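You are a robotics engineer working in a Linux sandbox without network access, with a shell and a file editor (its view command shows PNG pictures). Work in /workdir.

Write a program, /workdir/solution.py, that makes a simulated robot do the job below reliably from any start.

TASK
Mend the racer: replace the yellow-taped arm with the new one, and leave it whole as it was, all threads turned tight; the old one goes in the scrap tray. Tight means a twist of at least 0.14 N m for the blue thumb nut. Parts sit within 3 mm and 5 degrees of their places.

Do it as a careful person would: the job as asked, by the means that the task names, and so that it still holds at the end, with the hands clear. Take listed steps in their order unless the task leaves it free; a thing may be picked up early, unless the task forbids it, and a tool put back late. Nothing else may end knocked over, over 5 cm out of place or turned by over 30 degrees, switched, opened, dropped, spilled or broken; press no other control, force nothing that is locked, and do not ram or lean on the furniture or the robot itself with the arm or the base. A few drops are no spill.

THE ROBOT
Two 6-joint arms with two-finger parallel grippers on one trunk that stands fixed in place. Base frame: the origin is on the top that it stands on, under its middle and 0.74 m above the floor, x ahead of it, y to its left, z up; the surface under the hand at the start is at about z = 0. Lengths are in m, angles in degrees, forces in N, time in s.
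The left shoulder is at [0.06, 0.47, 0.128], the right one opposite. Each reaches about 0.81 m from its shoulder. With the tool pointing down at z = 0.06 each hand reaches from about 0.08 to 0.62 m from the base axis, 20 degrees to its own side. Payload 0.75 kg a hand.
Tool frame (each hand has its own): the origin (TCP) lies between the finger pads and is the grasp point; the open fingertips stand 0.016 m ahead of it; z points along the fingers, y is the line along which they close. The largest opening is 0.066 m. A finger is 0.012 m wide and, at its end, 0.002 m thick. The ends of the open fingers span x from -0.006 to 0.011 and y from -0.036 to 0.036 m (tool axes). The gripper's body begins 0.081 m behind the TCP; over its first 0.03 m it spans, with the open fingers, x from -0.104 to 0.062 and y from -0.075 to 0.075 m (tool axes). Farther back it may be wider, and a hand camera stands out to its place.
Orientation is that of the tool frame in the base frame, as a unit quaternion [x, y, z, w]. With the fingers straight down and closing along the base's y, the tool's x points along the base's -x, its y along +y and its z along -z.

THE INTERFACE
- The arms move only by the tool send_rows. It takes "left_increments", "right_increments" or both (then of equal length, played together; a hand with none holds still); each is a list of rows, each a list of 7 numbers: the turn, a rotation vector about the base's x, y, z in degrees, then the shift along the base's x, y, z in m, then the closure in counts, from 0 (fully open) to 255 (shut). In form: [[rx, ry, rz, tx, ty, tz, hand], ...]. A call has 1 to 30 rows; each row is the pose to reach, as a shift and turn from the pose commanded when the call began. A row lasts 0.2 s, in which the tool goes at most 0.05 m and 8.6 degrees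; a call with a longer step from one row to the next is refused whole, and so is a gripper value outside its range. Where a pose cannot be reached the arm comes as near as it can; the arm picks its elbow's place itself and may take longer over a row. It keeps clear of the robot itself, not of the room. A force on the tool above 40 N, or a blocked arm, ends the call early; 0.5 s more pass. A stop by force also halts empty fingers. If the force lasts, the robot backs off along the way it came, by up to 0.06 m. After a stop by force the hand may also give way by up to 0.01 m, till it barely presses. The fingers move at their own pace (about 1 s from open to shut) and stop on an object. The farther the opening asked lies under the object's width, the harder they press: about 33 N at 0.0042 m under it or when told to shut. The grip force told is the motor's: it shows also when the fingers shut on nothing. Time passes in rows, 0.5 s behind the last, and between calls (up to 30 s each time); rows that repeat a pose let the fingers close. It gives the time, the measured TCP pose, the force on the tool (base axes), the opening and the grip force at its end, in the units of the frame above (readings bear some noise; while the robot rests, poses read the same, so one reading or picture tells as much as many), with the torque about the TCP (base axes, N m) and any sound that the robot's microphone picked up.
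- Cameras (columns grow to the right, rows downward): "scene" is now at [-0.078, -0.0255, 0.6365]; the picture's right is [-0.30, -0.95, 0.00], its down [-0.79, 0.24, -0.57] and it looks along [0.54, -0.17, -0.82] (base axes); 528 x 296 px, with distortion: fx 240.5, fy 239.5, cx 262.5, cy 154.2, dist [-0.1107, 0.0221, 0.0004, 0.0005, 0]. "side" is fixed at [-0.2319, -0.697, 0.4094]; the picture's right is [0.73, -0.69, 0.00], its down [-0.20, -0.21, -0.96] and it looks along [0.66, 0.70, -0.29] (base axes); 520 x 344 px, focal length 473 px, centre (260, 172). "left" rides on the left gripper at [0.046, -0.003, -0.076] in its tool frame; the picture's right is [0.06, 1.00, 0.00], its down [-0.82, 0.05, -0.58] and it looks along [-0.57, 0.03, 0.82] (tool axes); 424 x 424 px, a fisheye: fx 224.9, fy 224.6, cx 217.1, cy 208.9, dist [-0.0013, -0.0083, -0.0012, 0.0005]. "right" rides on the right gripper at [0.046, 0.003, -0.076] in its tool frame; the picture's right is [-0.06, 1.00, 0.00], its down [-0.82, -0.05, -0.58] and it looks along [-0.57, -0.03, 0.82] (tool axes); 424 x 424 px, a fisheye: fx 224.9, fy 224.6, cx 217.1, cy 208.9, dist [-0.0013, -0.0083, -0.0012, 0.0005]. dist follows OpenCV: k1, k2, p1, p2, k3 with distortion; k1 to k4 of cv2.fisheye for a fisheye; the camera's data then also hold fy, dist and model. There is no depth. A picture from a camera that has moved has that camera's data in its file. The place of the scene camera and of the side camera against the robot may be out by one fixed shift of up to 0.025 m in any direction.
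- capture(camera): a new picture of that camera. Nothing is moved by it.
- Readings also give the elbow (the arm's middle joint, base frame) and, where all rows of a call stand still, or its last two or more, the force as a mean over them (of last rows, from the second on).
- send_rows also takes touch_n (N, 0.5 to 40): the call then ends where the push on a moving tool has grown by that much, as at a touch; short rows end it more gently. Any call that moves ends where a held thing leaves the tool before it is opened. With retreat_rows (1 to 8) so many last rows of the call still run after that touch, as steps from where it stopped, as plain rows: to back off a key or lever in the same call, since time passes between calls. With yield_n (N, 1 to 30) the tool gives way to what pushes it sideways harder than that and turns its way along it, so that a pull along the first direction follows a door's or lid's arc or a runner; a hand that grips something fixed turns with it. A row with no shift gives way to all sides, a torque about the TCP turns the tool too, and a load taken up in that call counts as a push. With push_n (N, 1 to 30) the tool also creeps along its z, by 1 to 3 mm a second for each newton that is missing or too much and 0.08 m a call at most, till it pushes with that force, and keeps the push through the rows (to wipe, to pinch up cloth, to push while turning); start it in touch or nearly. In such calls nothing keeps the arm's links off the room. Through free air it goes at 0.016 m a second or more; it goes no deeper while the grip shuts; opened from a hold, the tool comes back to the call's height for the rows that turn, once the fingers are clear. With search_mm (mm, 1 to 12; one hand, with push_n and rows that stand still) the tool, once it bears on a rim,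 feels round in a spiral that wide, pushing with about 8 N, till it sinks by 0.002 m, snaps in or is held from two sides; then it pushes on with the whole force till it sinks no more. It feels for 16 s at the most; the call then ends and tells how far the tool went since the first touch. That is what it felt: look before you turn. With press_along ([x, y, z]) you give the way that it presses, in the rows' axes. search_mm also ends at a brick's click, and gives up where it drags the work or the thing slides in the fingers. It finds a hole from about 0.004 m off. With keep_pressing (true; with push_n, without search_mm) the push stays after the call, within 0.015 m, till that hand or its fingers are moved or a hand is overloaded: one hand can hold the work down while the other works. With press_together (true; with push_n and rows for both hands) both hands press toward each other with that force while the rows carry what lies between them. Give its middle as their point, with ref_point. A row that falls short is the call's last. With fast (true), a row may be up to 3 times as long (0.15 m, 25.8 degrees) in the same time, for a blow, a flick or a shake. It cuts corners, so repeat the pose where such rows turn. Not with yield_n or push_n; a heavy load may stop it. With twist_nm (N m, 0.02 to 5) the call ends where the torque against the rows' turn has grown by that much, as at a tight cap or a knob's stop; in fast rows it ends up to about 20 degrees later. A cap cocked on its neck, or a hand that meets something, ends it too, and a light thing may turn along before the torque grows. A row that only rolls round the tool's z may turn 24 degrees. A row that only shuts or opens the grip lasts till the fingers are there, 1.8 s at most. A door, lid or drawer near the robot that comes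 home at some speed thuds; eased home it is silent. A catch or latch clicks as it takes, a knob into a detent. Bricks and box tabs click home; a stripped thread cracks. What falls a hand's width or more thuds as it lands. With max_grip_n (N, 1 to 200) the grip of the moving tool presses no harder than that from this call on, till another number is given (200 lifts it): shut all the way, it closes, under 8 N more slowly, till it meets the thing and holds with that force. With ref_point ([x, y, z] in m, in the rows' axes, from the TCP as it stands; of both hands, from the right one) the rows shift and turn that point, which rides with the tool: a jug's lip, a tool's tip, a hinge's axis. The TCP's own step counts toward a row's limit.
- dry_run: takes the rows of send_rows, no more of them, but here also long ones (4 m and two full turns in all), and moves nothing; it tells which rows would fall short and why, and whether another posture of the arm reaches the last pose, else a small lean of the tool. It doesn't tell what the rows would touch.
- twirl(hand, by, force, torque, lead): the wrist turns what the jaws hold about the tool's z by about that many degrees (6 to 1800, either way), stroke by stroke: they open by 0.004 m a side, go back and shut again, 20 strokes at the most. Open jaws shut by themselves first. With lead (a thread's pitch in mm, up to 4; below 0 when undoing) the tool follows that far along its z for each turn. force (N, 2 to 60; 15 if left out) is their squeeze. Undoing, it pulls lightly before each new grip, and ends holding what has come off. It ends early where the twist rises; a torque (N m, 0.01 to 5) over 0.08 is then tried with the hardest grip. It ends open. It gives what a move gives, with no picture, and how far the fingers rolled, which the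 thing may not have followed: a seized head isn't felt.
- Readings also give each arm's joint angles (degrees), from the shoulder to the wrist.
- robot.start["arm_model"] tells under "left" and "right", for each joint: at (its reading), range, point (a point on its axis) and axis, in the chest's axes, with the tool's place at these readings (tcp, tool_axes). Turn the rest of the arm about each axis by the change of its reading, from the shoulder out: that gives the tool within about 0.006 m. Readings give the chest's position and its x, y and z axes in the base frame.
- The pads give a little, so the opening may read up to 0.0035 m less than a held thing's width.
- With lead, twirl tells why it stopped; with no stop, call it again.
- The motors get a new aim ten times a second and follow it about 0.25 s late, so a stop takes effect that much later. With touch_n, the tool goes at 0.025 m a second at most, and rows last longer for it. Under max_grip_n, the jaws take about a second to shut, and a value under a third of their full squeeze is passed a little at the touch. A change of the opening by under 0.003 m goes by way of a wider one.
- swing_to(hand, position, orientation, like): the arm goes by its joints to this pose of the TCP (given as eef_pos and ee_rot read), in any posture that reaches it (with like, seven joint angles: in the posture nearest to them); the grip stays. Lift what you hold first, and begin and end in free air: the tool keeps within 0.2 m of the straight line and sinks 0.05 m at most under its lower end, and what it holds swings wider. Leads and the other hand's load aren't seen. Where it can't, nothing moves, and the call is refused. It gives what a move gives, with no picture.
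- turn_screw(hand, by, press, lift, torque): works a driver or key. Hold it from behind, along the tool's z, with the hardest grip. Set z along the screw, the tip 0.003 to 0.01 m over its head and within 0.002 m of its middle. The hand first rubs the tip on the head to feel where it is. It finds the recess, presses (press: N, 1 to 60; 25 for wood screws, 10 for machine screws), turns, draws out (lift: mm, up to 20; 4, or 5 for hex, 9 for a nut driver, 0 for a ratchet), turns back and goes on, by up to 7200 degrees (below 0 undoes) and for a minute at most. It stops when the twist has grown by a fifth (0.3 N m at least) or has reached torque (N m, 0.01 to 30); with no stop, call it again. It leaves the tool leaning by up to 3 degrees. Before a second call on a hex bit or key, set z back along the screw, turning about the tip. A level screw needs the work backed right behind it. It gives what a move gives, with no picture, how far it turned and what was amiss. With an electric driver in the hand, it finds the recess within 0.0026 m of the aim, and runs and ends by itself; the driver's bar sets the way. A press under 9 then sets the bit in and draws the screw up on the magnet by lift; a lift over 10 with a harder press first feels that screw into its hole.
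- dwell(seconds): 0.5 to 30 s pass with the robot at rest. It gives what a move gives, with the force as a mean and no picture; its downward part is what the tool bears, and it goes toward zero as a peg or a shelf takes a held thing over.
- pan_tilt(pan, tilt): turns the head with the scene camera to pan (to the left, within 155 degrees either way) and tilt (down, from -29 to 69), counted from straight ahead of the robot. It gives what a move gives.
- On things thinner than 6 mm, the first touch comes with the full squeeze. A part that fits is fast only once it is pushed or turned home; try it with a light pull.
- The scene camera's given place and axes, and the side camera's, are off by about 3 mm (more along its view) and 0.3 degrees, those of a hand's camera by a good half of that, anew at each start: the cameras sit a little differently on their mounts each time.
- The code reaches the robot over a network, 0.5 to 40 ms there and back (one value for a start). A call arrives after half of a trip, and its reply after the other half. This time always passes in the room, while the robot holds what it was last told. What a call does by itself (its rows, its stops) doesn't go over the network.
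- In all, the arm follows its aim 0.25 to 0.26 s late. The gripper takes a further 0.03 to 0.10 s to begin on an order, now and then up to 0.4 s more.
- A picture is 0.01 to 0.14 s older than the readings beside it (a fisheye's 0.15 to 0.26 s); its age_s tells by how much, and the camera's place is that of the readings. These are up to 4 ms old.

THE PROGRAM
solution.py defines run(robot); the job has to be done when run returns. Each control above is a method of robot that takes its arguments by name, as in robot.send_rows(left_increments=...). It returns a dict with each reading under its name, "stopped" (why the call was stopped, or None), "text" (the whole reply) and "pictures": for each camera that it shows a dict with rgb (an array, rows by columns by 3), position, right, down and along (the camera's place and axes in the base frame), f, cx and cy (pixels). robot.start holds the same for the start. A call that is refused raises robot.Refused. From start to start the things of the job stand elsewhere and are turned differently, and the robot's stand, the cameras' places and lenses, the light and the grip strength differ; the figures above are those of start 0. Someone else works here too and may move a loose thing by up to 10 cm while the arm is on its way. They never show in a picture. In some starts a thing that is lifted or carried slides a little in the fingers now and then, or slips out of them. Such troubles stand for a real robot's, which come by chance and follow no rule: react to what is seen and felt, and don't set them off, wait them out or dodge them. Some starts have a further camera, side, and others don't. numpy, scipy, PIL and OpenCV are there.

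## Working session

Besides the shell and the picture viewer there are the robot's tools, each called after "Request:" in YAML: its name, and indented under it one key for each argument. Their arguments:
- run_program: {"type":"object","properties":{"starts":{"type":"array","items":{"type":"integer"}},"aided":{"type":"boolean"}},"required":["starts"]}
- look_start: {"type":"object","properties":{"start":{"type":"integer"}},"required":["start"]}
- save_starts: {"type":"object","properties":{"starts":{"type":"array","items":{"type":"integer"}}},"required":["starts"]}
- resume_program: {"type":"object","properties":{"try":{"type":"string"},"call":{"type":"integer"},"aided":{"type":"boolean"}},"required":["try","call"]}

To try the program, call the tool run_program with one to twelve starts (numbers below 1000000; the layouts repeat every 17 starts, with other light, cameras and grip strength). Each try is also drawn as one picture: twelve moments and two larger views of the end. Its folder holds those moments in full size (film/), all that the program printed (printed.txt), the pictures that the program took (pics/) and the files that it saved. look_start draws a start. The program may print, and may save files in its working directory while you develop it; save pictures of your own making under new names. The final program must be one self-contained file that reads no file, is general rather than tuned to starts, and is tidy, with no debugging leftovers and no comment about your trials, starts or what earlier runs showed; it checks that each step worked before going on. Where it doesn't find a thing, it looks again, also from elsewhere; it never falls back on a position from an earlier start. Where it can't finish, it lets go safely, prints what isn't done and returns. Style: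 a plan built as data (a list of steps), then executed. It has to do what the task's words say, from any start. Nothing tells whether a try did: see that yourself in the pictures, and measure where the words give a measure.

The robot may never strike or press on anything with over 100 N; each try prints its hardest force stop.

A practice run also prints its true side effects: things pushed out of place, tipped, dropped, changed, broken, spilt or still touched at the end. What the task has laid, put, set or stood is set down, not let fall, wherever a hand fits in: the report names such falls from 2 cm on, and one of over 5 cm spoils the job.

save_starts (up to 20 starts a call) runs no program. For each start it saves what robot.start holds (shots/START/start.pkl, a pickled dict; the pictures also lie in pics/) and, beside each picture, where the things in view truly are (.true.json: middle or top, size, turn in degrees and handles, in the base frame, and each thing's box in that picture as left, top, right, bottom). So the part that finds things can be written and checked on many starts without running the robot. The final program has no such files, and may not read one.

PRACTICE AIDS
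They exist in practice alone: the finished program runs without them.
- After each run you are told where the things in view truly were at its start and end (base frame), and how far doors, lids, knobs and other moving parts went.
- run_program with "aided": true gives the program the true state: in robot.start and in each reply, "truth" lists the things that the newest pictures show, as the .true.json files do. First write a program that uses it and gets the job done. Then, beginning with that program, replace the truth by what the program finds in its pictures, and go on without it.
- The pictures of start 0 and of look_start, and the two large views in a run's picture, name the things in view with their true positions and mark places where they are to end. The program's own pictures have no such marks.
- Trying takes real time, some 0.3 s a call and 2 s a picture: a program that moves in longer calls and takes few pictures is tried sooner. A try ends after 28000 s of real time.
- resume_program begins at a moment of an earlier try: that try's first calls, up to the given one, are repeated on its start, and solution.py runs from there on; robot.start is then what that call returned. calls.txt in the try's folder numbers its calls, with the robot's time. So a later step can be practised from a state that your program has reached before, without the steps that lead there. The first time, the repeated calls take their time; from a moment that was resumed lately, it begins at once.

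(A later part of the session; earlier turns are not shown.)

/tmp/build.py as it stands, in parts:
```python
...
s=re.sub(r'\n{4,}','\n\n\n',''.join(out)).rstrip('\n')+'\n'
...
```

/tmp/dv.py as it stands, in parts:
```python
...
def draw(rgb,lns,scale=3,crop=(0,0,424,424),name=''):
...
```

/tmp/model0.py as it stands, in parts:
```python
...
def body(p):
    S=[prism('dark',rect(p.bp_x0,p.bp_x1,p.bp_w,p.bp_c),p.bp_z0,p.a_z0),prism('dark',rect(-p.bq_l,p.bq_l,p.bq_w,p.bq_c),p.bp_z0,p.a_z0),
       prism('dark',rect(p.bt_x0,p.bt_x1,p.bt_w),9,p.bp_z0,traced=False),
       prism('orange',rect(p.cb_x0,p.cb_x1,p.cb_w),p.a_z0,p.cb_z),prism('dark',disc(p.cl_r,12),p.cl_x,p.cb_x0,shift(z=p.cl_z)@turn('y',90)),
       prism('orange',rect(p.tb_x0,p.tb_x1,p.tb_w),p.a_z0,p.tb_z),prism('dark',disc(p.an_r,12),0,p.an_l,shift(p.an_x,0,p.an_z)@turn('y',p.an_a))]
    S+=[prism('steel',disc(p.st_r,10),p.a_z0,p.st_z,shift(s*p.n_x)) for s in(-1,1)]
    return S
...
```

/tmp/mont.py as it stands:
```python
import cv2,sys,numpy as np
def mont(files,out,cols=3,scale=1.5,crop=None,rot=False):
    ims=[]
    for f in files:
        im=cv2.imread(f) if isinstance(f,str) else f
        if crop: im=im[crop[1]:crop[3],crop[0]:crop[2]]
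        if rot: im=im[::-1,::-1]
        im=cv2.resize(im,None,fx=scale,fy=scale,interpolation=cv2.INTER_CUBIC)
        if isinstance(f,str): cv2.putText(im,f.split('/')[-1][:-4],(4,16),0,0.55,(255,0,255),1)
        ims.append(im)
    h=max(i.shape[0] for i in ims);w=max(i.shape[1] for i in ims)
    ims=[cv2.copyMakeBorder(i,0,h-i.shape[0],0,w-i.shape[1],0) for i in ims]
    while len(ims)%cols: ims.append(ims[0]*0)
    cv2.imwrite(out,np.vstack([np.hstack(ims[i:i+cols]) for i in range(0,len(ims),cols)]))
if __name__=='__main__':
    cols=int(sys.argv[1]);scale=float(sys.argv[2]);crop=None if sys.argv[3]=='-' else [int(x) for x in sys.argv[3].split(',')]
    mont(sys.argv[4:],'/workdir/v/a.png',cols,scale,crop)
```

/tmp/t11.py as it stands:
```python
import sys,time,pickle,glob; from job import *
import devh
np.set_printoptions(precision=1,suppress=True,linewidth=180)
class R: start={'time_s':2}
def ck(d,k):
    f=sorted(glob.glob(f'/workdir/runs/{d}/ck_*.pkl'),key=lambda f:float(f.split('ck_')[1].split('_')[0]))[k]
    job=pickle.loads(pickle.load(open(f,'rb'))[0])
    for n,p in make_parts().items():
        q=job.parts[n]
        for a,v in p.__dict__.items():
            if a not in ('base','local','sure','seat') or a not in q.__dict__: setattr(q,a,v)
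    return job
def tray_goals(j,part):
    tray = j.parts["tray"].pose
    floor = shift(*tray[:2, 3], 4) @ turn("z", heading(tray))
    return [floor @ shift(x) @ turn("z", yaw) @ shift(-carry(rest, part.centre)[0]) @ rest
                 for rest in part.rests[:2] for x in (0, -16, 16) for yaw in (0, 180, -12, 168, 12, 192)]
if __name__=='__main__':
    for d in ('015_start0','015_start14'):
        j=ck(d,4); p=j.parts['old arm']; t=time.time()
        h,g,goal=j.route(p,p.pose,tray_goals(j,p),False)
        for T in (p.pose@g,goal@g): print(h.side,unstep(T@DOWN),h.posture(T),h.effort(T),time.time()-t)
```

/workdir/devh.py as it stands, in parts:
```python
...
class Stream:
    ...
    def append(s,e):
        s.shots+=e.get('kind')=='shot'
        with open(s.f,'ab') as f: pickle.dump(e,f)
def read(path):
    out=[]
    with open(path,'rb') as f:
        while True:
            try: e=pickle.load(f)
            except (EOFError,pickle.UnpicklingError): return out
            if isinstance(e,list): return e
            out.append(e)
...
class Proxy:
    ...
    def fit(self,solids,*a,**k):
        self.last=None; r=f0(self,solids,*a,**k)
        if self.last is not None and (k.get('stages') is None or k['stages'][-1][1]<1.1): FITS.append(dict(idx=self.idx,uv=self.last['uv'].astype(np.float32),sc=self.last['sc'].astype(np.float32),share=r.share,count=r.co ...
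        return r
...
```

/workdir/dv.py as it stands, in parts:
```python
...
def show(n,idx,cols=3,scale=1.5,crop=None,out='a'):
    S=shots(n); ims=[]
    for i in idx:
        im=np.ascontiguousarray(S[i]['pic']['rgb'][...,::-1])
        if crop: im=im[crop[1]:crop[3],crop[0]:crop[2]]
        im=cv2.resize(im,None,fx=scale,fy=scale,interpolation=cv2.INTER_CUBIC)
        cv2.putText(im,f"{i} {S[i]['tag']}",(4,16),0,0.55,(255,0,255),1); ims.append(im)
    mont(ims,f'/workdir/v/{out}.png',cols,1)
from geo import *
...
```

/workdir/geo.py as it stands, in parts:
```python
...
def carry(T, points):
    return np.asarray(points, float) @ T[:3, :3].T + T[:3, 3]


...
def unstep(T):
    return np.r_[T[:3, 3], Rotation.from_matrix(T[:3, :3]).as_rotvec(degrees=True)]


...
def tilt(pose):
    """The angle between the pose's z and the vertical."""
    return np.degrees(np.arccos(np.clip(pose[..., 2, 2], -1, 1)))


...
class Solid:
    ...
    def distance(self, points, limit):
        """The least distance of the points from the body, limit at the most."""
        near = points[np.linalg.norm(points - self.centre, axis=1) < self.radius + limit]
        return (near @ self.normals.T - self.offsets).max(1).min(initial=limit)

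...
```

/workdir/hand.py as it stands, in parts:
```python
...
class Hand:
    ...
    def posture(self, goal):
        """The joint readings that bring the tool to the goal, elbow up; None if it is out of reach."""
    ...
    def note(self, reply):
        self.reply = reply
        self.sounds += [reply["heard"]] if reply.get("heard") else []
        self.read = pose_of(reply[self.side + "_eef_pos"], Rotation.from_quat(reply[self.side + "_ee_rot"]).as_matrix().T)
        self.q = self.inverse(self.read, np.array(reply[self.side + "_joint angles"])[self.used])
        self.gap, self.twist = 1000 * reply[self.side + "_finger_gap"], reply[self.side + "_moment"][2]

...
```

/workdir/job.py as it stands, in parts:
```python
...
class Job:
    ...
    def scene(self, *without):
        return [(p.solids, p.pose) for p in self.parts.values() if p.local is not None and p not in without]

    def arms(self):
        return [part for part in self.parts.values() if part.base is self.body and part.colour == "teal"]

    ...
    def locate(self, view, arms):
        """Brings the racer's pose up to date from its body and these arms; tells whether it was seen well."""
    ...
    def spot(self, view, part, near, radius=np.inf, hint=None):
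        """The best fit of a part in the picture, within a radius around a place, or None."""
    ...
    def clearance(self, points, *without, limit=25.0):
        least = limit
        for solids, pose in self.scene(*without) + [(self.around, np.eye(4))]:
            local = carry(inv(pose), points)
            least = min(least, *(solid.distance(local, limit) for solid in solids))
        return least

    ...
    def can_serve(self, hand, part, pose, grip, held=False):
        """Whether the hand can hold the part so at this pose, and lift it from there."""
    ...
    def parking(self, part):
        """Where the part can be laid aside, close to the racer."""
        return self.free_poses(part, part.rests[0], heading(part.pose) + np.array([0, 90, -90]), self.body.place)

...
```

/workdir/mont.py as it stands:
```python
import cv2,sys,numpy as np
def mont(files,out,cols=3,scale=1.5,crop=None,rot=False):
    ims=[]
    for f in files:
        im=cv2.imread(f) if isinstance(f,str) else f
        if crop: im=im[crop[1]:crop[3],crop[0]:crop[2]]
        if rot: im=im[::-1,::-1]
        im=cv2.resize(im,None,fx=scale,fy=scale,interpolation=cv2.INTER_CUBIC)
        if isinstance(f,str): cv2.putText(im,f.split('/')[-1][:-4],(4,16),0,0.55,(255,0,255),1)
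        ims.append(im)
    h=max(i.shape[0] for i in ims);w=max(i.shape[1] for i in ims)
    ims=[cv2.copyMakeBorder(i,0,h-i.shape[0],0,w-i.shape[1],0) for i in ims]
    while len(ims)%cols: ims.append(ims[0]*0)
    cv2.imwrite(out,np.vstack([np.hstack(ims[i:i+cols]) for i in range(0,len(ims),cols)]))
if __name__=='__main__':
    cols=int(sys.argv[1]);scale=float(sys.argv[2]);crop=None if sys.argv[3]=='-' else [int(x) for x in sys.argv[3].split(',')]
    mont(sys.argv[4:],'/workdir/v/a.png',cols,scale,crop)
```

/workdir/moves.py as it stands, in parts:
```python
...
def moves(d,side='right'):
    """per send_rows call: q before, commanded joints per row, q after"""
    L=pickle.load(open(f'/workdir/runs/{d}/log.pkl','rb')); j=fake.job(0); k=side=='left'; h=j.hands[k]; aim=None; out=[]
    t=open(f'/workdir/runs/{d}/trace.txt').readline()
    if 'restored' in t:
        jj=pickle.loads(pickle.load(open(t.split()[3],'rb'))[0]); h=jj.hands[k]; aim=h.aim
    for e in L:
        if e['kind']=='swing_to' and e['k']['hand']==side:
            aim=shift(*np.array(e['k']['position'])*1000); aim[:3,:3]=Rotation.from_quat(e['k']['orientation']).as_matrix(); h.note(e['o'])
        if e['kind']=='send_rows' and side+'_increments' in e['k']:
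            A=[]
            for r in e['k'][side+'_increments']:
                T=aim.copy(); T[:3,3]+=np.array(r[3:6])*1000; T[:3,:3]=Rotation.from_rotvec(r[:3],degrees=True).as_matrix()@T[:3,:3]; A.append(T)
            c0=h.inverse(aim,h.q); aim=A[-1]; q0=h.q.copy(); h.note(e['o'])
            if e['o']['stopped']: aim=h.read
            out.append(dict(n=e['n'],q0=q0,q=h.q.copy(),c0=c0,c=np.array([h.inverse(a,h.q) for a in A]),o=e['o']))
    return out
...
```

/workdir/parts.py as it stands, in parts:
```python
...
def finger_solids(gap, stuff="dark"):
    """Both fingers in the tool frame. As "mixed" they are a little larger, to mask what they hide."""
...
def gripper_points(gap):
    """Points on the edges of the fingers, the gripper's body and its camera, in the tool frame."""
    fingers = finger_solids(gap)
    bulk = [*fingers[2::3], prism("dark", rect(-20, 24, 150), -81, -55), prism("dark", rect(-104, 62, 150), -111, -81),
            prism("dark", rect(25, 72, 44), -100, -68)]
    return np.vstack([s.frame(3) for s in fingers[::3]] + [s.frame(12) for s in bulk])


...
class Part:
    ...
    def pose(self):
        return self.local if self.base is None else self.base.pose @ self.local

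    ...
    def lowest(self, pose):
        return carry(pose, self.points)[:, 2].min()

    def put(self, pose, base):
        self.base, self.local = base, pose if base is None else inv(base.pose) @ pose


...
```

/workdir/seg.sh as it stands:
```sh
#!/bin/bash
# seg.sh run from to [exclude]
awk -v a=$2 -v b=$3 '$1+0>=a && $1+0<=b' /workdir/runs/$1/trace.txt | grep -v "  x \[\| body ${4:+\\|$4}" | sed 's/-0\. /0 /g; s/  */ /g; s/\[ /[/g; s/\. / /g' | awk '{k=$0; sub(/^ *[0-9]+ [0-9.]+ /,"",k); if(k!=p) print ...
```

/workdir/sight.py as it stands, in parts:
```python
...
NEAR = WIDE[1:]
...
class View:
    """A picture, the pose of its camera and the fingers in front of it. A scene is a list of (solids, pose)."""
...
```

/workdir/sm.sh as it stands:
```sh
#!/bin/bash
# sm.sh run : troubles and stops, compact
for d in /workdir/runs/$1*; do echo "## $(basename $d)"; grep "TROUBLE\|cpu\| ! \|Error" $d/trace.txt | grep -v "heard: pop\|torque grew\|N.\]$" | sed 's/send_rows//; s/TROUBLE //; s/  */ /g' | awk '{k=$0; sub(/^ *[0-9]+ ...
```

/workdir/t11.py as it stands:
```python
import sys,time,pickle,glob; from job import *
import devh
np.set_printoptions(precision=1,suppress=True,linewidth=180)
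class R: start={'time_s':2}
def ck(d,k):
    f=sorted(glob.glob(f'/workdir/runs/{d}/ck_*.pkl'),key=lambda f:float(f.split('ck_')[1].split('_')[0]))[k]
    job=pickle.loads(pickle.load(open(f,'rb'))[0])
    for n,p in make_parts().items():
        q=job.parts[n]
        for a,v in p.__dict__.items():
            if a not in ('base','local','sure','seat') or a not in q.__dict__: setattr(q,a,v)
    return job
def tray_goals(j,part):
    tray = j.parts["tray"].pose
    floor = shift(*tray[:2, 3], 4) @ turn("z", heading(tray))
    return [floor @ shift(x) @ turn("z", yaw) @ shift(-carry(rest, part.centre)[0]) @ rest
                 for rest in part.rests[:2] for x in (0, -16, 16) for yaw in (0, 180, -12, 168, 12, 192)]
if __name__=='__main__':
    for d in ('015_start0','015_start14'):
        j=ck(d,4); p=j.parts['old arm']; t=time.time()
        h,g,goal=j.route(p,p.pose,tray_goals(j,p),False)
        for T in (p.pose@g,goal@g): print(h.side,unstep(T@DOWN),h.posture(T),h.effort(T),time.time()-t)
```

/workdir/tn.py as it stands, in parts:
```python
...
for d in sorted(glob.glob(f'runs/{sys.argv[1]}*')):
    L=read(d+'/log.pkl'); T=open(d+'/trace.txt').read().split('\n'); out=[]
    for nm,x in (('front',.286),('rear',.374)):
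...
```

```bash
cd /workdir && ./sm.sh 035; cat tt.py; ls runs/035_start0 runs/035_start0/film | head -60
```

```text
## 035_start0
49 ! []
49 take off the canopy: a move was stopped: INJECTED: the held thing left the tool
133 take off the canopy: the canopy is nowhere to be seen
139 take off the canopy: no grip takes the canopy to its place x2
206 take off the canopy: the canopy is nowhere to be seen
219 take off the canopy: no grip takes the canopy to its place
220 cpu 359
## 035_start10
47 ! []
47 take off the canopy: a move was stopped: INJECTED: the held thing left the tool
158 take off the canopy: no grip takes the canopy to its place x2
240 ! ['stopped in row 8 (right hand): the held thing left the tool; the commanded pose is now the measured one']
240 take off the canopy: a move was stopped: stopped in row 8 (right hand): the held thing left the tool; the comm
300 ! ["right hand out of reach, approached as far as the arm can: row 1 (row 1: the arm can't take that pose from
300 take off the canopy: the arm fell short
315 take off the canopy: a pose is out of reach
316 cpu 119
## 035_start14
49 ! []
49 take off the canopy: a move was stopped: INJECTED: the held thing left the tool
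152 ! []
152 take off the front nut: a move was stopped: INJECTED: the held thing left the tool
169 take off the front nut: no grip takes the front nut to its place x5
223 cpu 102
## 035_start16
210 ! []
210 take off the rear nut: a move was stopped: INJECTED: the held thing left the tool
264 ! []
264 take off the clamp plate: a move was stopped: INJECTED: the held thing left the tool
308 ! []
308 lay the taped arm in the scrap tray: a move was stopped: INJECTED: the held thing left the tool
354 ! []
354 put in the new arm: a move was stopped: INJECTED: the held thing left the tool
404 ! ["left hand out of reach, approached as far as the arm can: row 2 (row 2: the arm would meet the robot's bod
404 put in the new arm: the arm fell short
461 ! ['stopped in row 9 (right hand): the held thing left the tool; the commanded pose is now the measured one']
461 put in the new arm: a move was stopped: stopped in row 9 (right hand): the held thing left the tool; the comma
478 ! ['stopped in row 5 (right hand): the held thing left the tool; the commanded pose is now the measured one']
478 put in the new arm: a move was stopped: stopped in row 5 (right hand): the held thing left the tool; the comma
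if  if SLIPS[0].get(-1,99)<=STEP[0]: raise SystemError('cut')
SystemError: SystemError: cut
521 cpu 93
## 035_start2
189 ! []
189 take off the rear nut: a move was stopped: INJECTED: the held thing left the tool
248 ! []
248 take off the clamp plate: a move was stopped: INJECTED: the held thing left the tool
292 ! ['stopped in row 7 (right hand): the held thing left the tool; the commanded pose is now the measured one']
292 lay the taped arm in the scrap tray: a move was stopped: stopped in row 7 (right hand): the held thing left th
314 ! []
314 lay the taped arm in the scrap tray: a move was stopped: INJECTED: the held thing left the tool
377 ! []
377 put in the new arm: a move was stopped: INJECTED: the held thing left the tool
384 put in the new arm: no grip takes the new arm to its place x5
401 cpu 115
## 035_start3
192 ! []
192 take off the rear nut: a move was stopped: INJECTED: the held thing left the tool
245 ! []
245 take off the clamp plate: a move was stopped: INJECTED: the held thing left the tool
289 ! []
289 lay the taped arm in the scrap tray: a move was stopped: INJECTED: the held thing left the tool
297 lay the taped arm in the scrap tray: no grip takes the old arm to its place x5
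314 cpu 118
## 035_start4
47 ! []
47 take off the canopy: a move was stopped: INJECTED: the held thing left the tool
113 take off the canopy: no grip takes the canopy to its place x5
172 cpu 352
## 035_start7
196 ! []
196 take off the rear nut: a move was stopped: INJECTED: the held thing left the tool
213 take off the rear nut: no grip takes the rear nut to its place x5
267 cpu 111
"""print truth changes over a run: tt.py run [name filter]"""
import pickle,sys,numpy as np
from devh import read
L=read(f'/workdir/runs/{sys.argv[1]}/log.pkl')
flt=sys.argv[2:] or ['']
seen=[]
for e in L:
    if e['kind']!='shot' or not e.get('truth'): continue
    out=[]
    for t in e['truth']:
        if 'centre' not in t or not any(f in t['name'] for f in flt): continue
        v=np.r_[np.array(t['centre'])*1000,t['yaw'],t.get('tilt',0)]
        old=[s for s in seen if s[0]==t['name']]
        if any(abs(s[1]-v).max()<=2.01 for s in old): continue
        seen.append((t['name'],v)); out.append(f"{t['name'][-10:]} {v.round().astype(int).tolist()}")
    if out: print(e['tag'],'; '.join(out))
runs/035_start0:
calls.txt
ck_33.3_0.367_-0.151_0.142_0.229_0.399_0.252.pkl
ck_50.9_0.401_0.054_0.151_0.229_0.400_0.252.pkl
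ck_64.8_0.403_-0.359_0.129_0.229_0.400_0.252.pkl
film
film.png
fits.pkl
log.pkl
pics
printed.txt
solution.py
trace.txt

runs/035_start0/film:
00_0s.png
01_29s.png
02_56s.png
03_87s.png
04_115s.png
05_165s.png
06_218s.png
07_295s.png
08_369s.png
09_507s.png
10_637s.png
11_793s.png
```

```bash
cd /workdir && for s in 0 4 10; do echo "#### $s"; python3 tt.py 035_start$s canopy | head -8; done; W=150 ./seg.sh 035_start0 48 140 | head -50
```

```text
#### 0
c4 nge canopy [330, -125, 51, -90, 0]
c46 nge canopy [329, -126, 61, -90, 0]
c55 nge canopy [317, -164, 54, -92, 20]
#### 4
c4 nge canopy [330, -25, 51, -90, 0]
c44 nge canopy [329, -26, 59, -90, 0]
c54 nge canopy [325, -71, 55, 87, 93]
#### 10
c4 nge canopy [330, -75, 51, -90, 0]
c44 nge canopy [330, -75, 63, -90, 0]
c53 nge canopy [326, -217, 23, 91, 180]
c66 nge canopy [326, -218, 34, 92, 180]
c70 nge canopy [327, -297, 58, 90, 179]
c75 nge canopy [328, -297, 23, 90, 180]
c86 nge canopy [329, -295, 38, 90, 179]
c90 nge canopy [263, 81, 52, 90, 179]
 49 85.5 ! send_rows []
 49 85.5 TROUBLE take off the canopy: a move was stopped: INJECTED: the held thing left the tool
 51 87.2 regained [-0.03 -0.79 -0.66 0 0.01 -0.02]
 55 93.6 spot canopy 0
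 64 117.6 spot canopy 2 0.95/9 by [0 0 0.] [0 0 0.] err [-67.2 362.3 -17.3] y-88 t175/20
 66 124.2 spot canopy 0
 68 142.1 spot canopy 4 0.93/39 by [0 0 0.] [0 0 0.] err [-0.4 7 -6.5] y-88 t94/20
 70 148.1 spot canopy 0
 74 164.5 spot canopy 1 0.57/24 by [0 0 0.] [0 0 0.] err [31.5 522.5 -18.6] y-88 t93/20
 78 183.5 spot racer 1 0.82/608 at [325.6 -121.6 -5.1 0.9 1.2 -1.2] by [0 0 0.] [0 0 0.]
 78 183.5 cal [0.35, 0.82, 0.33, 0.72] 0.82/608 at [325.6 -121.6 -5.1 0.9 1.2 -1.2] by [-11.6 8.3 -5.5] [0.9 1.2 -0.4]
 80 192.4 cal [0.83] 0.83/717 at [334.1 -128.4 5.7 -1.8 -0.3 -1.2] by [1.6 -1.8 5.7] [-1.8 -0.2 0.1]
 83 197.2 cal [0.77] 0.77/766 at [340 -118.8 1.4 -0.2 -0.3 3 ] by [-0.8 1.9 1.3] [-0.2 -0.3 -0.2]
 86 205.1 cal [0.85] 0.85/729 at [339.9 -122.3 0.6 -0.1 -0.2 2.5] by [-0.1 0.1 0.4] [-0.1 -0.2 0 ]
 88 211.2 cal [0.8] 0.80/657 at [340.4 -123.1 1.8 -0.7 -0.5 2.6] by [0.6 -0.9 1.7] [-0.7 -0.5 0.1]
 91 219.3 spot canopy 0
 96 236.0 spot canopy 11 0.76/24 by [0 0 0.] [0 0 0.] err [1.9 9.5 -3.3] y89 t89/20
 98 259.8 spot canopy 0
 104 279.3 spot canopy 1 0.58/7 by [0 0 0.] [0 0 0.] err [125.9 1241.4 -22.7] y-1 t90/20
 108 296.5 spot canopy 0
 123 335.1 spot canopy 1 0.59/8 by [0 0 0.] [0 0 0.] err [120 1212.1 -17.2] y-6 t92/20
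 127 351.7 spot canopy 0
 133 369.4 TROUBLE take off the canopy: the canopy is nowhere to be seen
 135 378.8 spot canopy 0
 137 390.6 spot canopy 7 0.79/68 by [0 0 0.] [0 0 0.] err [-1.2 0.9 0.6] y-90 t154/20
 139 413.6 spot canopy 2 0.81/61 by [0 0 0.] [0 0 0.] err [0.4 -1.3 -9 ] y-89 t159/20
 139 413.6 TROUBLE take off the canopy: no grip takes the canopy to its place
```

```bash
cd /workdir && python3 -c "
from dv import *
import mont
ims=[]
def pick(n,c):
    d=sorted(glob.glob(f'/workdir/runs/*{n}'))[-1]
    S=[e for e in read(d+'/log.pkl') if e['kind']=='shot']; F=read(d+'/fits.pkl')
    i=[k for k,s in enumerate(S) if int(s['tag'][1:])>=c][0]
    f=[x for x in F if x['idx']==i]
    f=sorted(f,key=lambda x:x['share']**2*np.sqrt(x['count']))[-1:]
    return draw(S[i]['pic']['rgb'],f,1.3,(30,0,394,330),f'{n[4:]} {S[i][\"tag\"]}')
for n,c in (('035_start0',54),('035_start4',52),('035_start4',113),('035_start14',160),('035_start7',204),('035_start3',297),('035_start2',384),('035_start10',52)):
    ims.append(pick(n,c))
mont.mont(ims,'/workdir/v/a.png',4,1)
"
```

```text
(no output)
```

View /workdir/v/a.png

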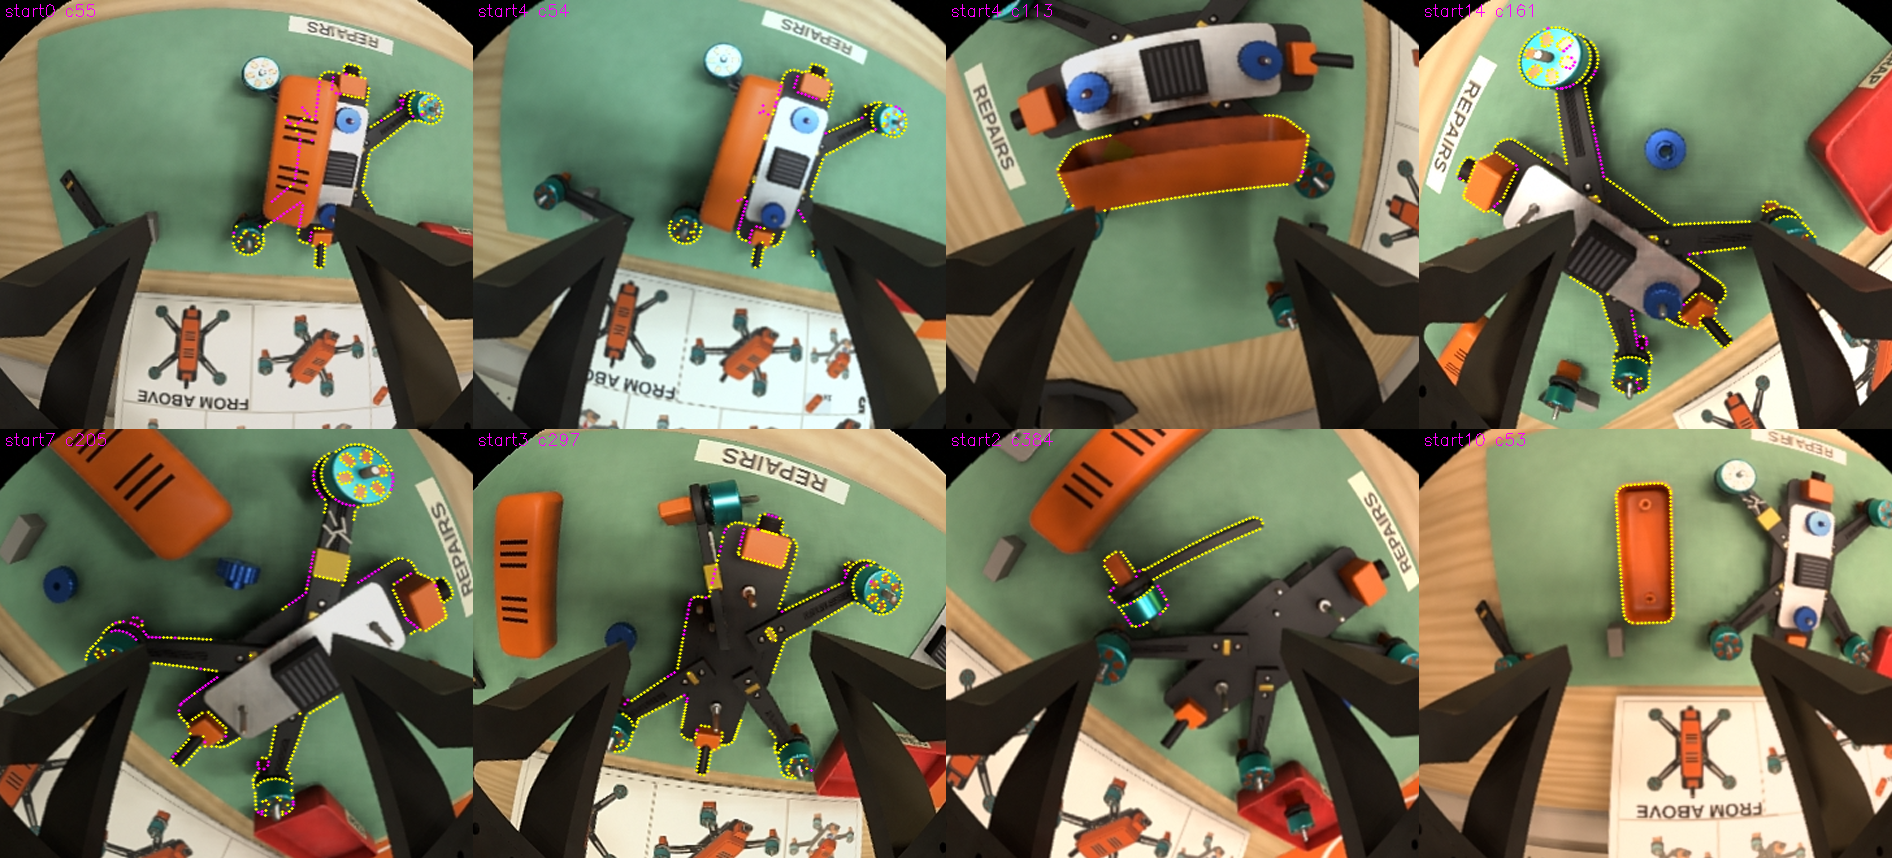

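```bash
cd /workdir && grep -H "TROUBLE.*\(left the tool\|slipped\)" runs/*/trace.txt | grep -v INJECTED | sed 's/runs\///; s/\/trace.txt//; s/a move was stopped: stopped in//; s/: the held thing.*//; s/  */ /g' | cut -c1-130; ls runs | wc -l; ls runs | sed 's/_.*//' | uniq -c | tr '\n' ' '
```

```text
021_start0: 207 352.7 TROUBLE row 6 (right hand)
029_start10: 201 356.4 TROUBLE take off the clamp plate: row 11 (right hand)
029_start4: 688 1040.7 TROUBLE take the hand away: row 5 (right hand)
029_start7: 180 320.6 TROUBLE take off the rear nut: row 5 (right hand)
031_start14: 362 589.3 TROUBLE set the front nut on its stud: row 8 (left hand)
033_start9: 203 364.1 TROUBLE take off the rear nut: row 5 (right hand)
034_start9: 277 464.3 TROUBLE put in the new arm: row 11 (right hand)
035_start10: 240 455.8 TROUBLE take off the canopy: row 8 (right hand)
035_start16: 461 779.7 TROUBLE put in the new arm: row 9 (right hand)
035_start16: 478 809.6 TROUBLE put in the new arm: row 5 (right hand)
035_start2: 292 476.7 TROUBLE lay the taped arm in the scrap tray: row 7 (right hand)
80
      1 003       1 004       1 005       3 006       1 007       1 008       1 009       1 010       3 011       4 012       2 013       2 014       2 015       1 016       1 017       1 018       1 019       1 020       1 021       1 022       1 023       1 024       1 025       1 026       1 027       6 028       8 029       2 030       8 031       1 032       8 033       4 034       8 035 
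```

```bash
cd /workdir && cat runs/035_start16/printed.txt | tail -5; python3 - <<'E'
from devh import read
import glob,numpy as np
np.set_printoptions(precision=0,suppress=True,linewidth=200)
for d in sorted(glob.glob('runs/0[1-3]*')):
    try: L=read(d+'/log.pkl')
    except Exception as e: continue
    for i,e in enumerate(L):
        if e['kind']=='send_rows' and 'left the tool' in str(e['o'].get('stopped')) and 'INJ' not in str(e['o'].get('stopped')):
            side='right' if 'right_increments' in e['k'] else 'left'
            # back to the shut
            j=i
            while j>0 and not ('max_grip_n' in L[j]['k']): j-=1
            p0=np.array(L[j]['o'][side+'_eef_pos'])*1000; p1=np.array(e['o'][side+'_eef_pos'])*1000
            print(d[5:],e.get('n'),'gap',round(L[j]['o'][side+'_finger_gap']*1000),'grip',L[j]['k'].get('max_grip_n'),'dt %.1f'%(e['o']['time_s']-L[j]['o']['time_s']),'moved',p1-p0,'z',round(p1[2]))
E
```

```text
EXC SystemError('cut')
010_start0 100 gap 21 grip 20 dt 3.1 moved [11. -7.  2.] z 66
010_start0 110 gap 18 grip 20 dt 1.7 moved [-10.   6.   2.] z 66
010_start0 120 gap 18 grip 20 dt 2.0 moved [-11.   3.   0.] z 65
021_start0 207 gap 27 grip 18 dt 2.6 moved [ 0.  2. 15.] z 70
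028_start3 297 gap 30 grip 18 dt 0.0 moved [0. 0. 0.] z 30
029_start10 201 gap 29 grip 18 dt 6.8 moved [ -38. -204.   45.] z 100
029_start4 688 gap 3 grip 200 dt 1.5 moved [ 5.  4. 33.] z 108
029_start7 180 gap 21 grip 18 dt 14.0 moved [-156. -120.    7.] z 69
031_start0 639 gap 20 grip 200 dt 5.9 moved [-6. -7. -0.] z 64
031_start14 362 gap 20 grip 18 dt 4.3 moved [ 1. -0. 67.] z 98
031_start6 627 gap 20 grip 200 dt 8.1 moved [12. -2.  2.] z 66
031_start6 670 gap 21 grip 200 dt 8.2 moved [14. -1.  1.] z 64
031_start6 692 gap 19 grip 200 dt 2.5 moved [6. 6. 1.] z 63
033_start9 203 gap 21 grip 18 dt 13.6 moved [-95. 131.   3.] z 66
033_start9 552 gap 20 grip 26 dt 1.7 moved [ 8. -8. -1.] z 67
033_start9 762 gap 1 grip 26 dt 0.0 moved [0. 0. 0.] z 66
034_start9 277 gap 27 grip 18 dt 4.7 moved [ 0.  3. 88.] z 137
035_start10 240 gap 42 grip 18 dt 6.5 moved [-62. -22.  67.] z 105
035_start16 461 gap 27 grip 18 dt 4.2 moved [ 0. -1. 78.] z 136
035_start16 478 gap 27 grip 18 dt 2.0 moved [ 0.  1. 14.] z 72
035_start2 292 gap 26 grip 18 dt 3.9 moved [ 2. -0. 68.] z 121
```

```bash
cd /workdir && W=170 ./seg.sh 035_start14 152 175 | head -20; W=170 ./seg.sh 035_start7 196 215 | head; W=170 ./seg.sh 035_start3 289 300 | head;  W=170 ./seg.sh 035_start2 377 390 | head; W=170 ./seg.sh 035_start16 354 480 'hold\|miss\|beside\|cal \|sits' | head -60
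```

```text
 152 254.8 ! send_rows []
 152 254.8 TROUBLE take off the front nut: a move was stopped: INJECTED: the held thing left the tool
 155 258.3 regained [-0.01 -0.87 -0.57 0.02 0.1 -0.01]
 159 264.7 spot front nut 4 0.91/19 by [0 0 0.] [0 0 0.] err [-0.5 -1 -4.1] y0 t173/180
 161 268.3 spot front nut 11 0.88/35 by [0 0 0.] [0 0 0.] err [-1 0.3 -3.6] y0 t6/180
 169 284.0 gauge 2.1 [1.73 1.82] [-1 -0.2 -0.2] y0 t180/180
 169 284.0 TROUBLE take off the front nut: no grip takes the front nut to its place
 172 302.7 spot front nut 4 0.96/21 by [0 0 0.] [0 0 0.] err [-0.7 -0.8 -7.1] y0 t177/180
 174 306.5 spot front nut 4 0.91/36 by [0 0 0.] [0 0 0.] err [-1.1 0.9 1.8] y0 t174/180
 196 332.6 ! send_rows []
 196 332.6 TROUBLE take off the rear nut: a move was stopped: INJECTED: the held thing left the tool
 199 336.2 regained [0.04 -0.92 -0.51 -0.12 -0.03 0.12]
 203 341.9 spot rear nut 3 1.00/15 by [0 0 0.] [0 0 0.] err [-0.2 0.5 4.8] y0 t91/90
 205 345.4 spot rear nut 4 1.00/27 by [0 0 0.] [0 0 0.] err [-0.3 -0.3 4.4] y0 t88/90
 213 360.6 gauge 1.0 [1.33 1.69] [-0.6 -0.3 0.9] y0 t90/90
 213 360.6 TROUBLE take off the rear nut: no grip takes the rear nut to its place
 289 479.9 ! send_rows []
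 289 479.9 TROUBLE lay the taped arm in the scrap tray: a move was stopped: INJECTED: the held thing left the tool
 291 481.6 regained [0.02 -0.85 -0.61 0 0.02 0.01]
 295 490.6 spot old arm 8 0.87/48 by [0 0 0.] [0 0 0.] err [0.6 -1.1 5.6] y-0 t90/90
 297 500.9 spot old arm 3 0.83/80 by [0 0 0.] [0 0 0.] err [0 -1.8 4.1] y0 t91/90
 297 500.9 TROUBLE lay the taped arm in the scrap tray: no grip takes the old arm to its place
 299 515.2 spot old arm 1 0.82/47 by [0 0 0.] [0 0 0.] err [1 -2.1 -12.1] y-1 t90/90
 377 640.8 ! send_rows []
 377 640.8 TROUBLE put in the new arm: a move was stopped: INJECTED: the held thing left the tool
 379 642.4 regained [-0.04 -0.97 -0.43 -0.17 0.11 0 ]
 382 646.1 spot new arm 1 0.89/71 by [0 0 0.] [0 0 0.] err [-0.4 -1.7 -0.2] y1 t97/93
 384 650.5 spot new arm 2 0.88/107 by [0 0 0.] [0 0 0.] err [-0.1 -1.4 -0.4] y1 t96/93
 384 650.5 TROUBLE put in the new arm: no grip takes the new arm to its place
 386 662.0 spot new arm 1 0.92/74 by [0 0 0.] [0 0 0.] err [0.2 -1.2 -2.7] y1 t98/93
 388 666.0 spot new arm 2 0.89/107 by [0 0 0.] [0 0 0.] err [-0.5 -1.5 -0.3] y1 t96/93
 388 666.0 TROUBLE put in the new arm: no grip takes the new arm to its place
 390 677.6 spot new arm 1 0.92/74 by [0 0 0.] [0 0 0.] err [0 -1.4 -2 ] y1 t98/93
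 354 586.8 ! send_rows []
 354 586.8 TROUBLE put in the new arm: a move was stopped: INJECTED: the held thing left the tool
 356 588.5 regained [0 -0.91 -0.53 -0.01 0 0.11]
 360 595.0 spot new arm 1 0.92/75 by [0 0 0.] [0 0 0.] err [1.2 -0.3 -1.4] y-0 t97/93
 362 599.6 spot new arm 2 0.87/110 by [0 0 0.] [0 0 0.] err [0.8 -0.8 -0.8] y-0 t96/93
 362 599.6 take new arm right True [276 -23 32 -4 10 -96.] [226 -155 38 -5 16 -91.]
 367 612.1 new arm 0.88/111 by [-0.1 2 -1.7] [3.8 -0.3 0.5] err [0.2 -0.2 0 ] y-0 t93/93
 369 614.1 new arm 0.78/88 by [-1.1 -2 -0.2] [0.8 -0.2 -0.8] err [0.2 -0.6 0.2] y-1 t92/93
 374 620.7 new arm 0.75/68 by [-0.2 -0.3 -1.7] [1.9 -0.3 -0.1] err [-1.1 -2 0.2] y-0 t90/90
 378 627.9 new arm 0.80/76 by [-0.1 -0.3 0.2] [0.1 -0.2 -0.2] err [-2.3 -0.7 0.2] y-1 t93/93
 383 634.7 new arm 0.87/97 by [0.1 0.6 1.9] [0 -3.6 -0.3] err [-1.4 0.6 0.6] y-0 t93/93
 383 634.7 take new arm left True [225 -143 33 -33 -34 -86.] [210 -23 51 -74 3 159.]
 390 655.2 new arm 0.94/157 by [-1.3 -3.7 0.1] [-0.2 0.7 -0.4] err [-2.4 -2.6 1.3] y-1 t93/93
 392 657.2 new arm 0.94/173 by [-0.4 -0.3 -0.5] [-0.4 0.3 -0.2] err [-2.7 -2.6 0.9] y-1 t93/93
 398 665.0 new arm 0.93/170 by [0.9 -0.1 0.3] [0 -0.1 0.1] err [-2.2 -2.9 1.6] y-0 t93/92
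 402 675.3 new arm 0.95/174 by [-0.1 -0.1 -0.1] [-0.1 -0.3 -0.2] err [-1 -0.3 0.9] y-0 t0/1
 404 678.3 ! send_rows ["left hand out of reach, approached as far as the arm can: row 2 (row 2: the arm would meet the robot's body; short by 0.004 m and 0.0 degrees)"]
 404 678.3 TROUBLE put in the new arm: the arm fell short
 406 681.0 regained [0.05 -0.9 -0.49 -0.38 0.1 0.1 ]
 410 688.7 new arm 0.93/172 by [0 0 0.2] [0.1 0.5 0.2] err [-1.9 0 0.8] y0 t50/50
 416 696.5 new arm 0.17/32 by [-1.7 5.8 -3.7] [1.4 -3.1 -3.9] err [-14.7 3.7 11.5] y-2 t46/93
 421 703.6 spot new arm 1 0.95/81 by [0 0 0.] [0 0 0.] err [-2.1 0.6 -2.4] y-0 t95/93
 423 707.5 spot new arm 3 0.94/114 by [0 0 0.] [0 0 0.] err [0.8 -1.7 -0.5] y0 t95/93
 423 707.5 take new arm right True [253 -48 31 67 0 162.] [327 -173 51 -50 32 107.]
 429 728.2 new arm 0.91/134 by [-1 1.5 -3.8] [1.5 -2.2 0.2] err [-1 0 -1.] y-0 t93/93
 431 730.6 new arm 0.94/148 by [0.3 -0.3 1 ] [-0.3 -0.1 0.1] err [-0.8 -0.2 -0.2] y-0 t93/93
 438 740.3 new arm 0.91/144 by [-1.4 -0.7 0 ] [0.1 0.3 -0.3] err [-0.7 -0.1 -0.5] y-0 t93/93
 442 750.9 new arm 0.92/165 by [-0.1 -0.1 0 ] [-0.5 -0.1 -0.2] err [-2 -0.7 0.1] y-1 t1/0
 447 757.2 new arm 0.97/167 by [-5.4 -2.6 0.7] [-0.3 0.2 -0.5] err [-1.2 -0.5 -0.6] y-1 t13/13
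 447 757.2 take new arm right False [328 -187 56 5 9 5.] [245 -49 56 28 5 -157.]
 452 767.2 new arm 0.87/157 by [2.5 -0.6 -0.6] [0.4 -1.7 0.5] err [-0.5 -1.1 0.5] y0 t14/13
 454 769.0 new arm 0.85/185 by [-0.4 0.2 -0.3] [0 0.3 0 ] err [-0.6 -0.9 0 ] y0 t14/13
 460 777.2 new arm 0.98/221 by [-1.3 -0.3 -0.2] [0.1 1.2 -0.1] err [-1.6 -1.1 -1.1] y-0 t13/13
 461 779.7 ! send_rows ['stopped in row 9 (right hand): the held thing left the tool; the commanded pose is now the measured one']
 461 779.7 TROUBLE put in the new arm: a move was stopped: stopped in row 9 (right hand): the held thing left the tool; the commanded pose is now the measured one
 463 781.4 regained [-0.03 -0.9 -0.54 0.1 -0.07 -0.06]
 466 785.1 spot new arm 2 0.89/80 by [0 0 0.] [0 0 0.] err [-2.2 -1.6 2.1] y0 t15/13
 468 789.5 spot new arm 6 0.78/119 by [0 0 0.] [0 0 0.] err [-1.1 -0.7 -0.5] y-0 t13/13
 468 789.5 take new arm right False [360 -180 57 5 9 8.] [245 -49 56 28 5 -157.]
 471 799.2 new arm 0.89/161 by [1.1 -0.6 -0.3] [-0.1 -1.7 -0.2] err [-1.4 -1.4 0.5] y-0 t14/13
 473 801.0 new arm 0.85/179 by [-1.2 -0.1 -0.3] [-0.2 0.6 0 ] err [-2.1 -1.3 -0.3] y-0 t14/13
 478 809.6 ! send_rows ['stopped in row 5 (right hand): the held thing left the tool; the commanded pose is now the measured one']
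 478 809.6 TROUBLE put in the new arm: a move was stopped: stopped in row 5 (right hand): the held thing left the tool; the commanded pose is now the measured one
```

```bash
cd /workdir && cat > t21.py <<'E'
from t11 import *
from devh import read
import collections
devh.CUR[0]=None
def lastfit(d,call,n):
    S=[e for e in read(f'runs/{d}/log.pkl') if e['kind']=='shot']; F=read(f'runs/{d}/fits.pkl')
    i=[k for k,s in enumerate(S) if int(s['tag'][1:])>=call][0]
    return max([x for x in F if x['idx']==i and x['n']==n],key=lambda x:x['share']**2*np.sqrt(x['count']))['pose']
def why(j,part,pose):
    c=collections.Counter()
    for hand in j.hands[:1]:
      for grip in part.grips.poses:
        tool=pose@grip
        if tilt(tool@DOWN)>56: continue
        gap=part.grips.width+8; points=gripper_points(gap); low=part.lowest(pose)
        if not (carry(tool, points)[:, 2] - 8 * (points[:, 2] < -30)).min() > low + 1: c['floor']+=1
        elif not min(s.distance(carry(grip, points), 5) for s in part.solids) > 0.8: c['self']+=1
        elif hand.posture(tool) is None: c['reach']+=1
        elif j.clearance(carry(tool,points),part)<0.5: c['clear']+=1
        elif not j.can_serve(hand,part,pose,grip): c['lift']+=1
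        else: c['ok']+=1
    return dict(c)
if __name__=='__main__':
  for d,name,call in (('035_start14','front nut',169),('035_start7','rear nut',213),('035_start3','old arm',297),('035_start2','new arm',384)):
    j=ck(d,-1); p=j.parts[name]; pose=lastfit(d,call,len(p.solids)); p.put(pose,None)
    print(d,unstep(pose),tilt(pose),p.lowest(pose),why(j,p,pose),len(j.parking(p)))
E
python3 t21.py
```

```text
035_start14 [328.2  85.1  61.6 180.   -0.    0. ] 179.9675136463436 11.541362779976112 {'floor': 132} 120
035_start7 [349.8 -47.1  23.7  83.7 -39.  -39. ] 89.98616945876775 12.815585715951517 {'floor': 40, 'clear': 12, 'ok': 4, 'reach': 2} 120
035_start3 [ 343.4 -152.9   63.7   49.3 -117.7 -125.4] 90.99331673922582 9.684378911430173 {'floor': 133, 'self': 40, 'clear': 33} 1
035_start2 [ 264.1 -158.9   21.9  -95.5   12.   -14. ] 95.87502518267182 6.547421183541255 {'floor': 144, 'reach': 6, 'self': 20, 'clear': 38} 120
```

```bash
cd /workdir && cp -r geo.py sight.py parts.py hand.py job.py main.py /tmp/ && mkdir -p bak034 && cp geo.py sight.py parts.py hand.py job.py main.py bak034/ && python3 build.py && cp solution.py sol_fallback2.py && python3 build.py dev && cat > t22.py <<'E'
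"""offline spot tests"""
from t11 import *
from devh import read
import job as J, dv, mont
J.trace=lambda *a,**k:None
_L={}
def view_of(d,call,j):
    if d not in _L: _L.clear(); _L[d]=[e for e in read(f'runs/{d}/log.pkl') if e['kind']=='shot']
    e=[s for s in _L[d] if int(s['tag'][1:])>=call][0]
    h=[h for h in j.hands if h.side==e['cam']][0]; h.note(e['o'])
    v=View(e['pic'],h.pose@h.mount,[(finger_solids(h.gap,'mixed'),h.pose)]); j.locate(v,j.arms())
    return v,e
def test(cases,out='a',cols=4):
    ims=[]
    for d,name,calls in cases:
        j=ck(d,-1); p=j.parts[name]; p.put(p.pose,None)
        for c in calls:
            v,e=view_of(d,c,j); t=time.time(); f=j.spot(v,p,j.body.place+[0,-50,0])
            T=[x for x in e['truth'] if 'centre' in x and x['name'].endswith(name.split()[-1])]
            if f:
                pl=carry(f.pose,p.centre); x=min(T,key=lambda x:np.linalg.norm(np.array(x['centre'])*1000-pl))
                print(d,e['tag'],f'{f.share:.2f}/{f.count:.0f} tilt {tilt(f.pose):.0f}/{x.get("tilt")}',pl-np.array(x['centre'])*1000,f'{time.time()-t:.0f}s')
                v.fit(p.solids,f.pose,j.scene(p),[1]*6,stages=NEAR[-1:])
            else: print(d,e['tag'],None,f'{time.time()-t:.0f}s')
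            ims.append(dv.draw(e['pic']['rgb'],[v.last] if f else [],1.2,(30,0,394,330),f'{d[4:]} {e["tag"]}'))
    mont.mont(ims,f'/workdir/v/{out}.png',cols,1)
if __name__=='__main__':
    test([('035_start0','canopy',[55,64,66,68,135,137,139]),('035_start4','canopy',[54])])
E
python3 t22.py
```

```text
035_start0 c55 0.77/52 tilt 63/20 [149.99   5.07  -3.81] 6s
035_start0 c64 0.95/9 tilt 175/20 [-55.59 356.35 -17.3 ] 2s
035_start0 c66 0.93/10 tilt 89/20 [ 156.01 1213.68   -8.  ] 3s
035_start0 c68 0.96/41 tilt 92/20 [ 5.81 -0.91 -5.26] 3s
035_start0 c135 None 10s
035_start0 c137 0.80/52 tilt 167/20 [  1.77  -2.73 -18.19] 3s
035_start0 c139 0.68/47 tilt 103/20 [  8.01  -7.96 -16.55] 14s
035_start4 c54 None 4s
```

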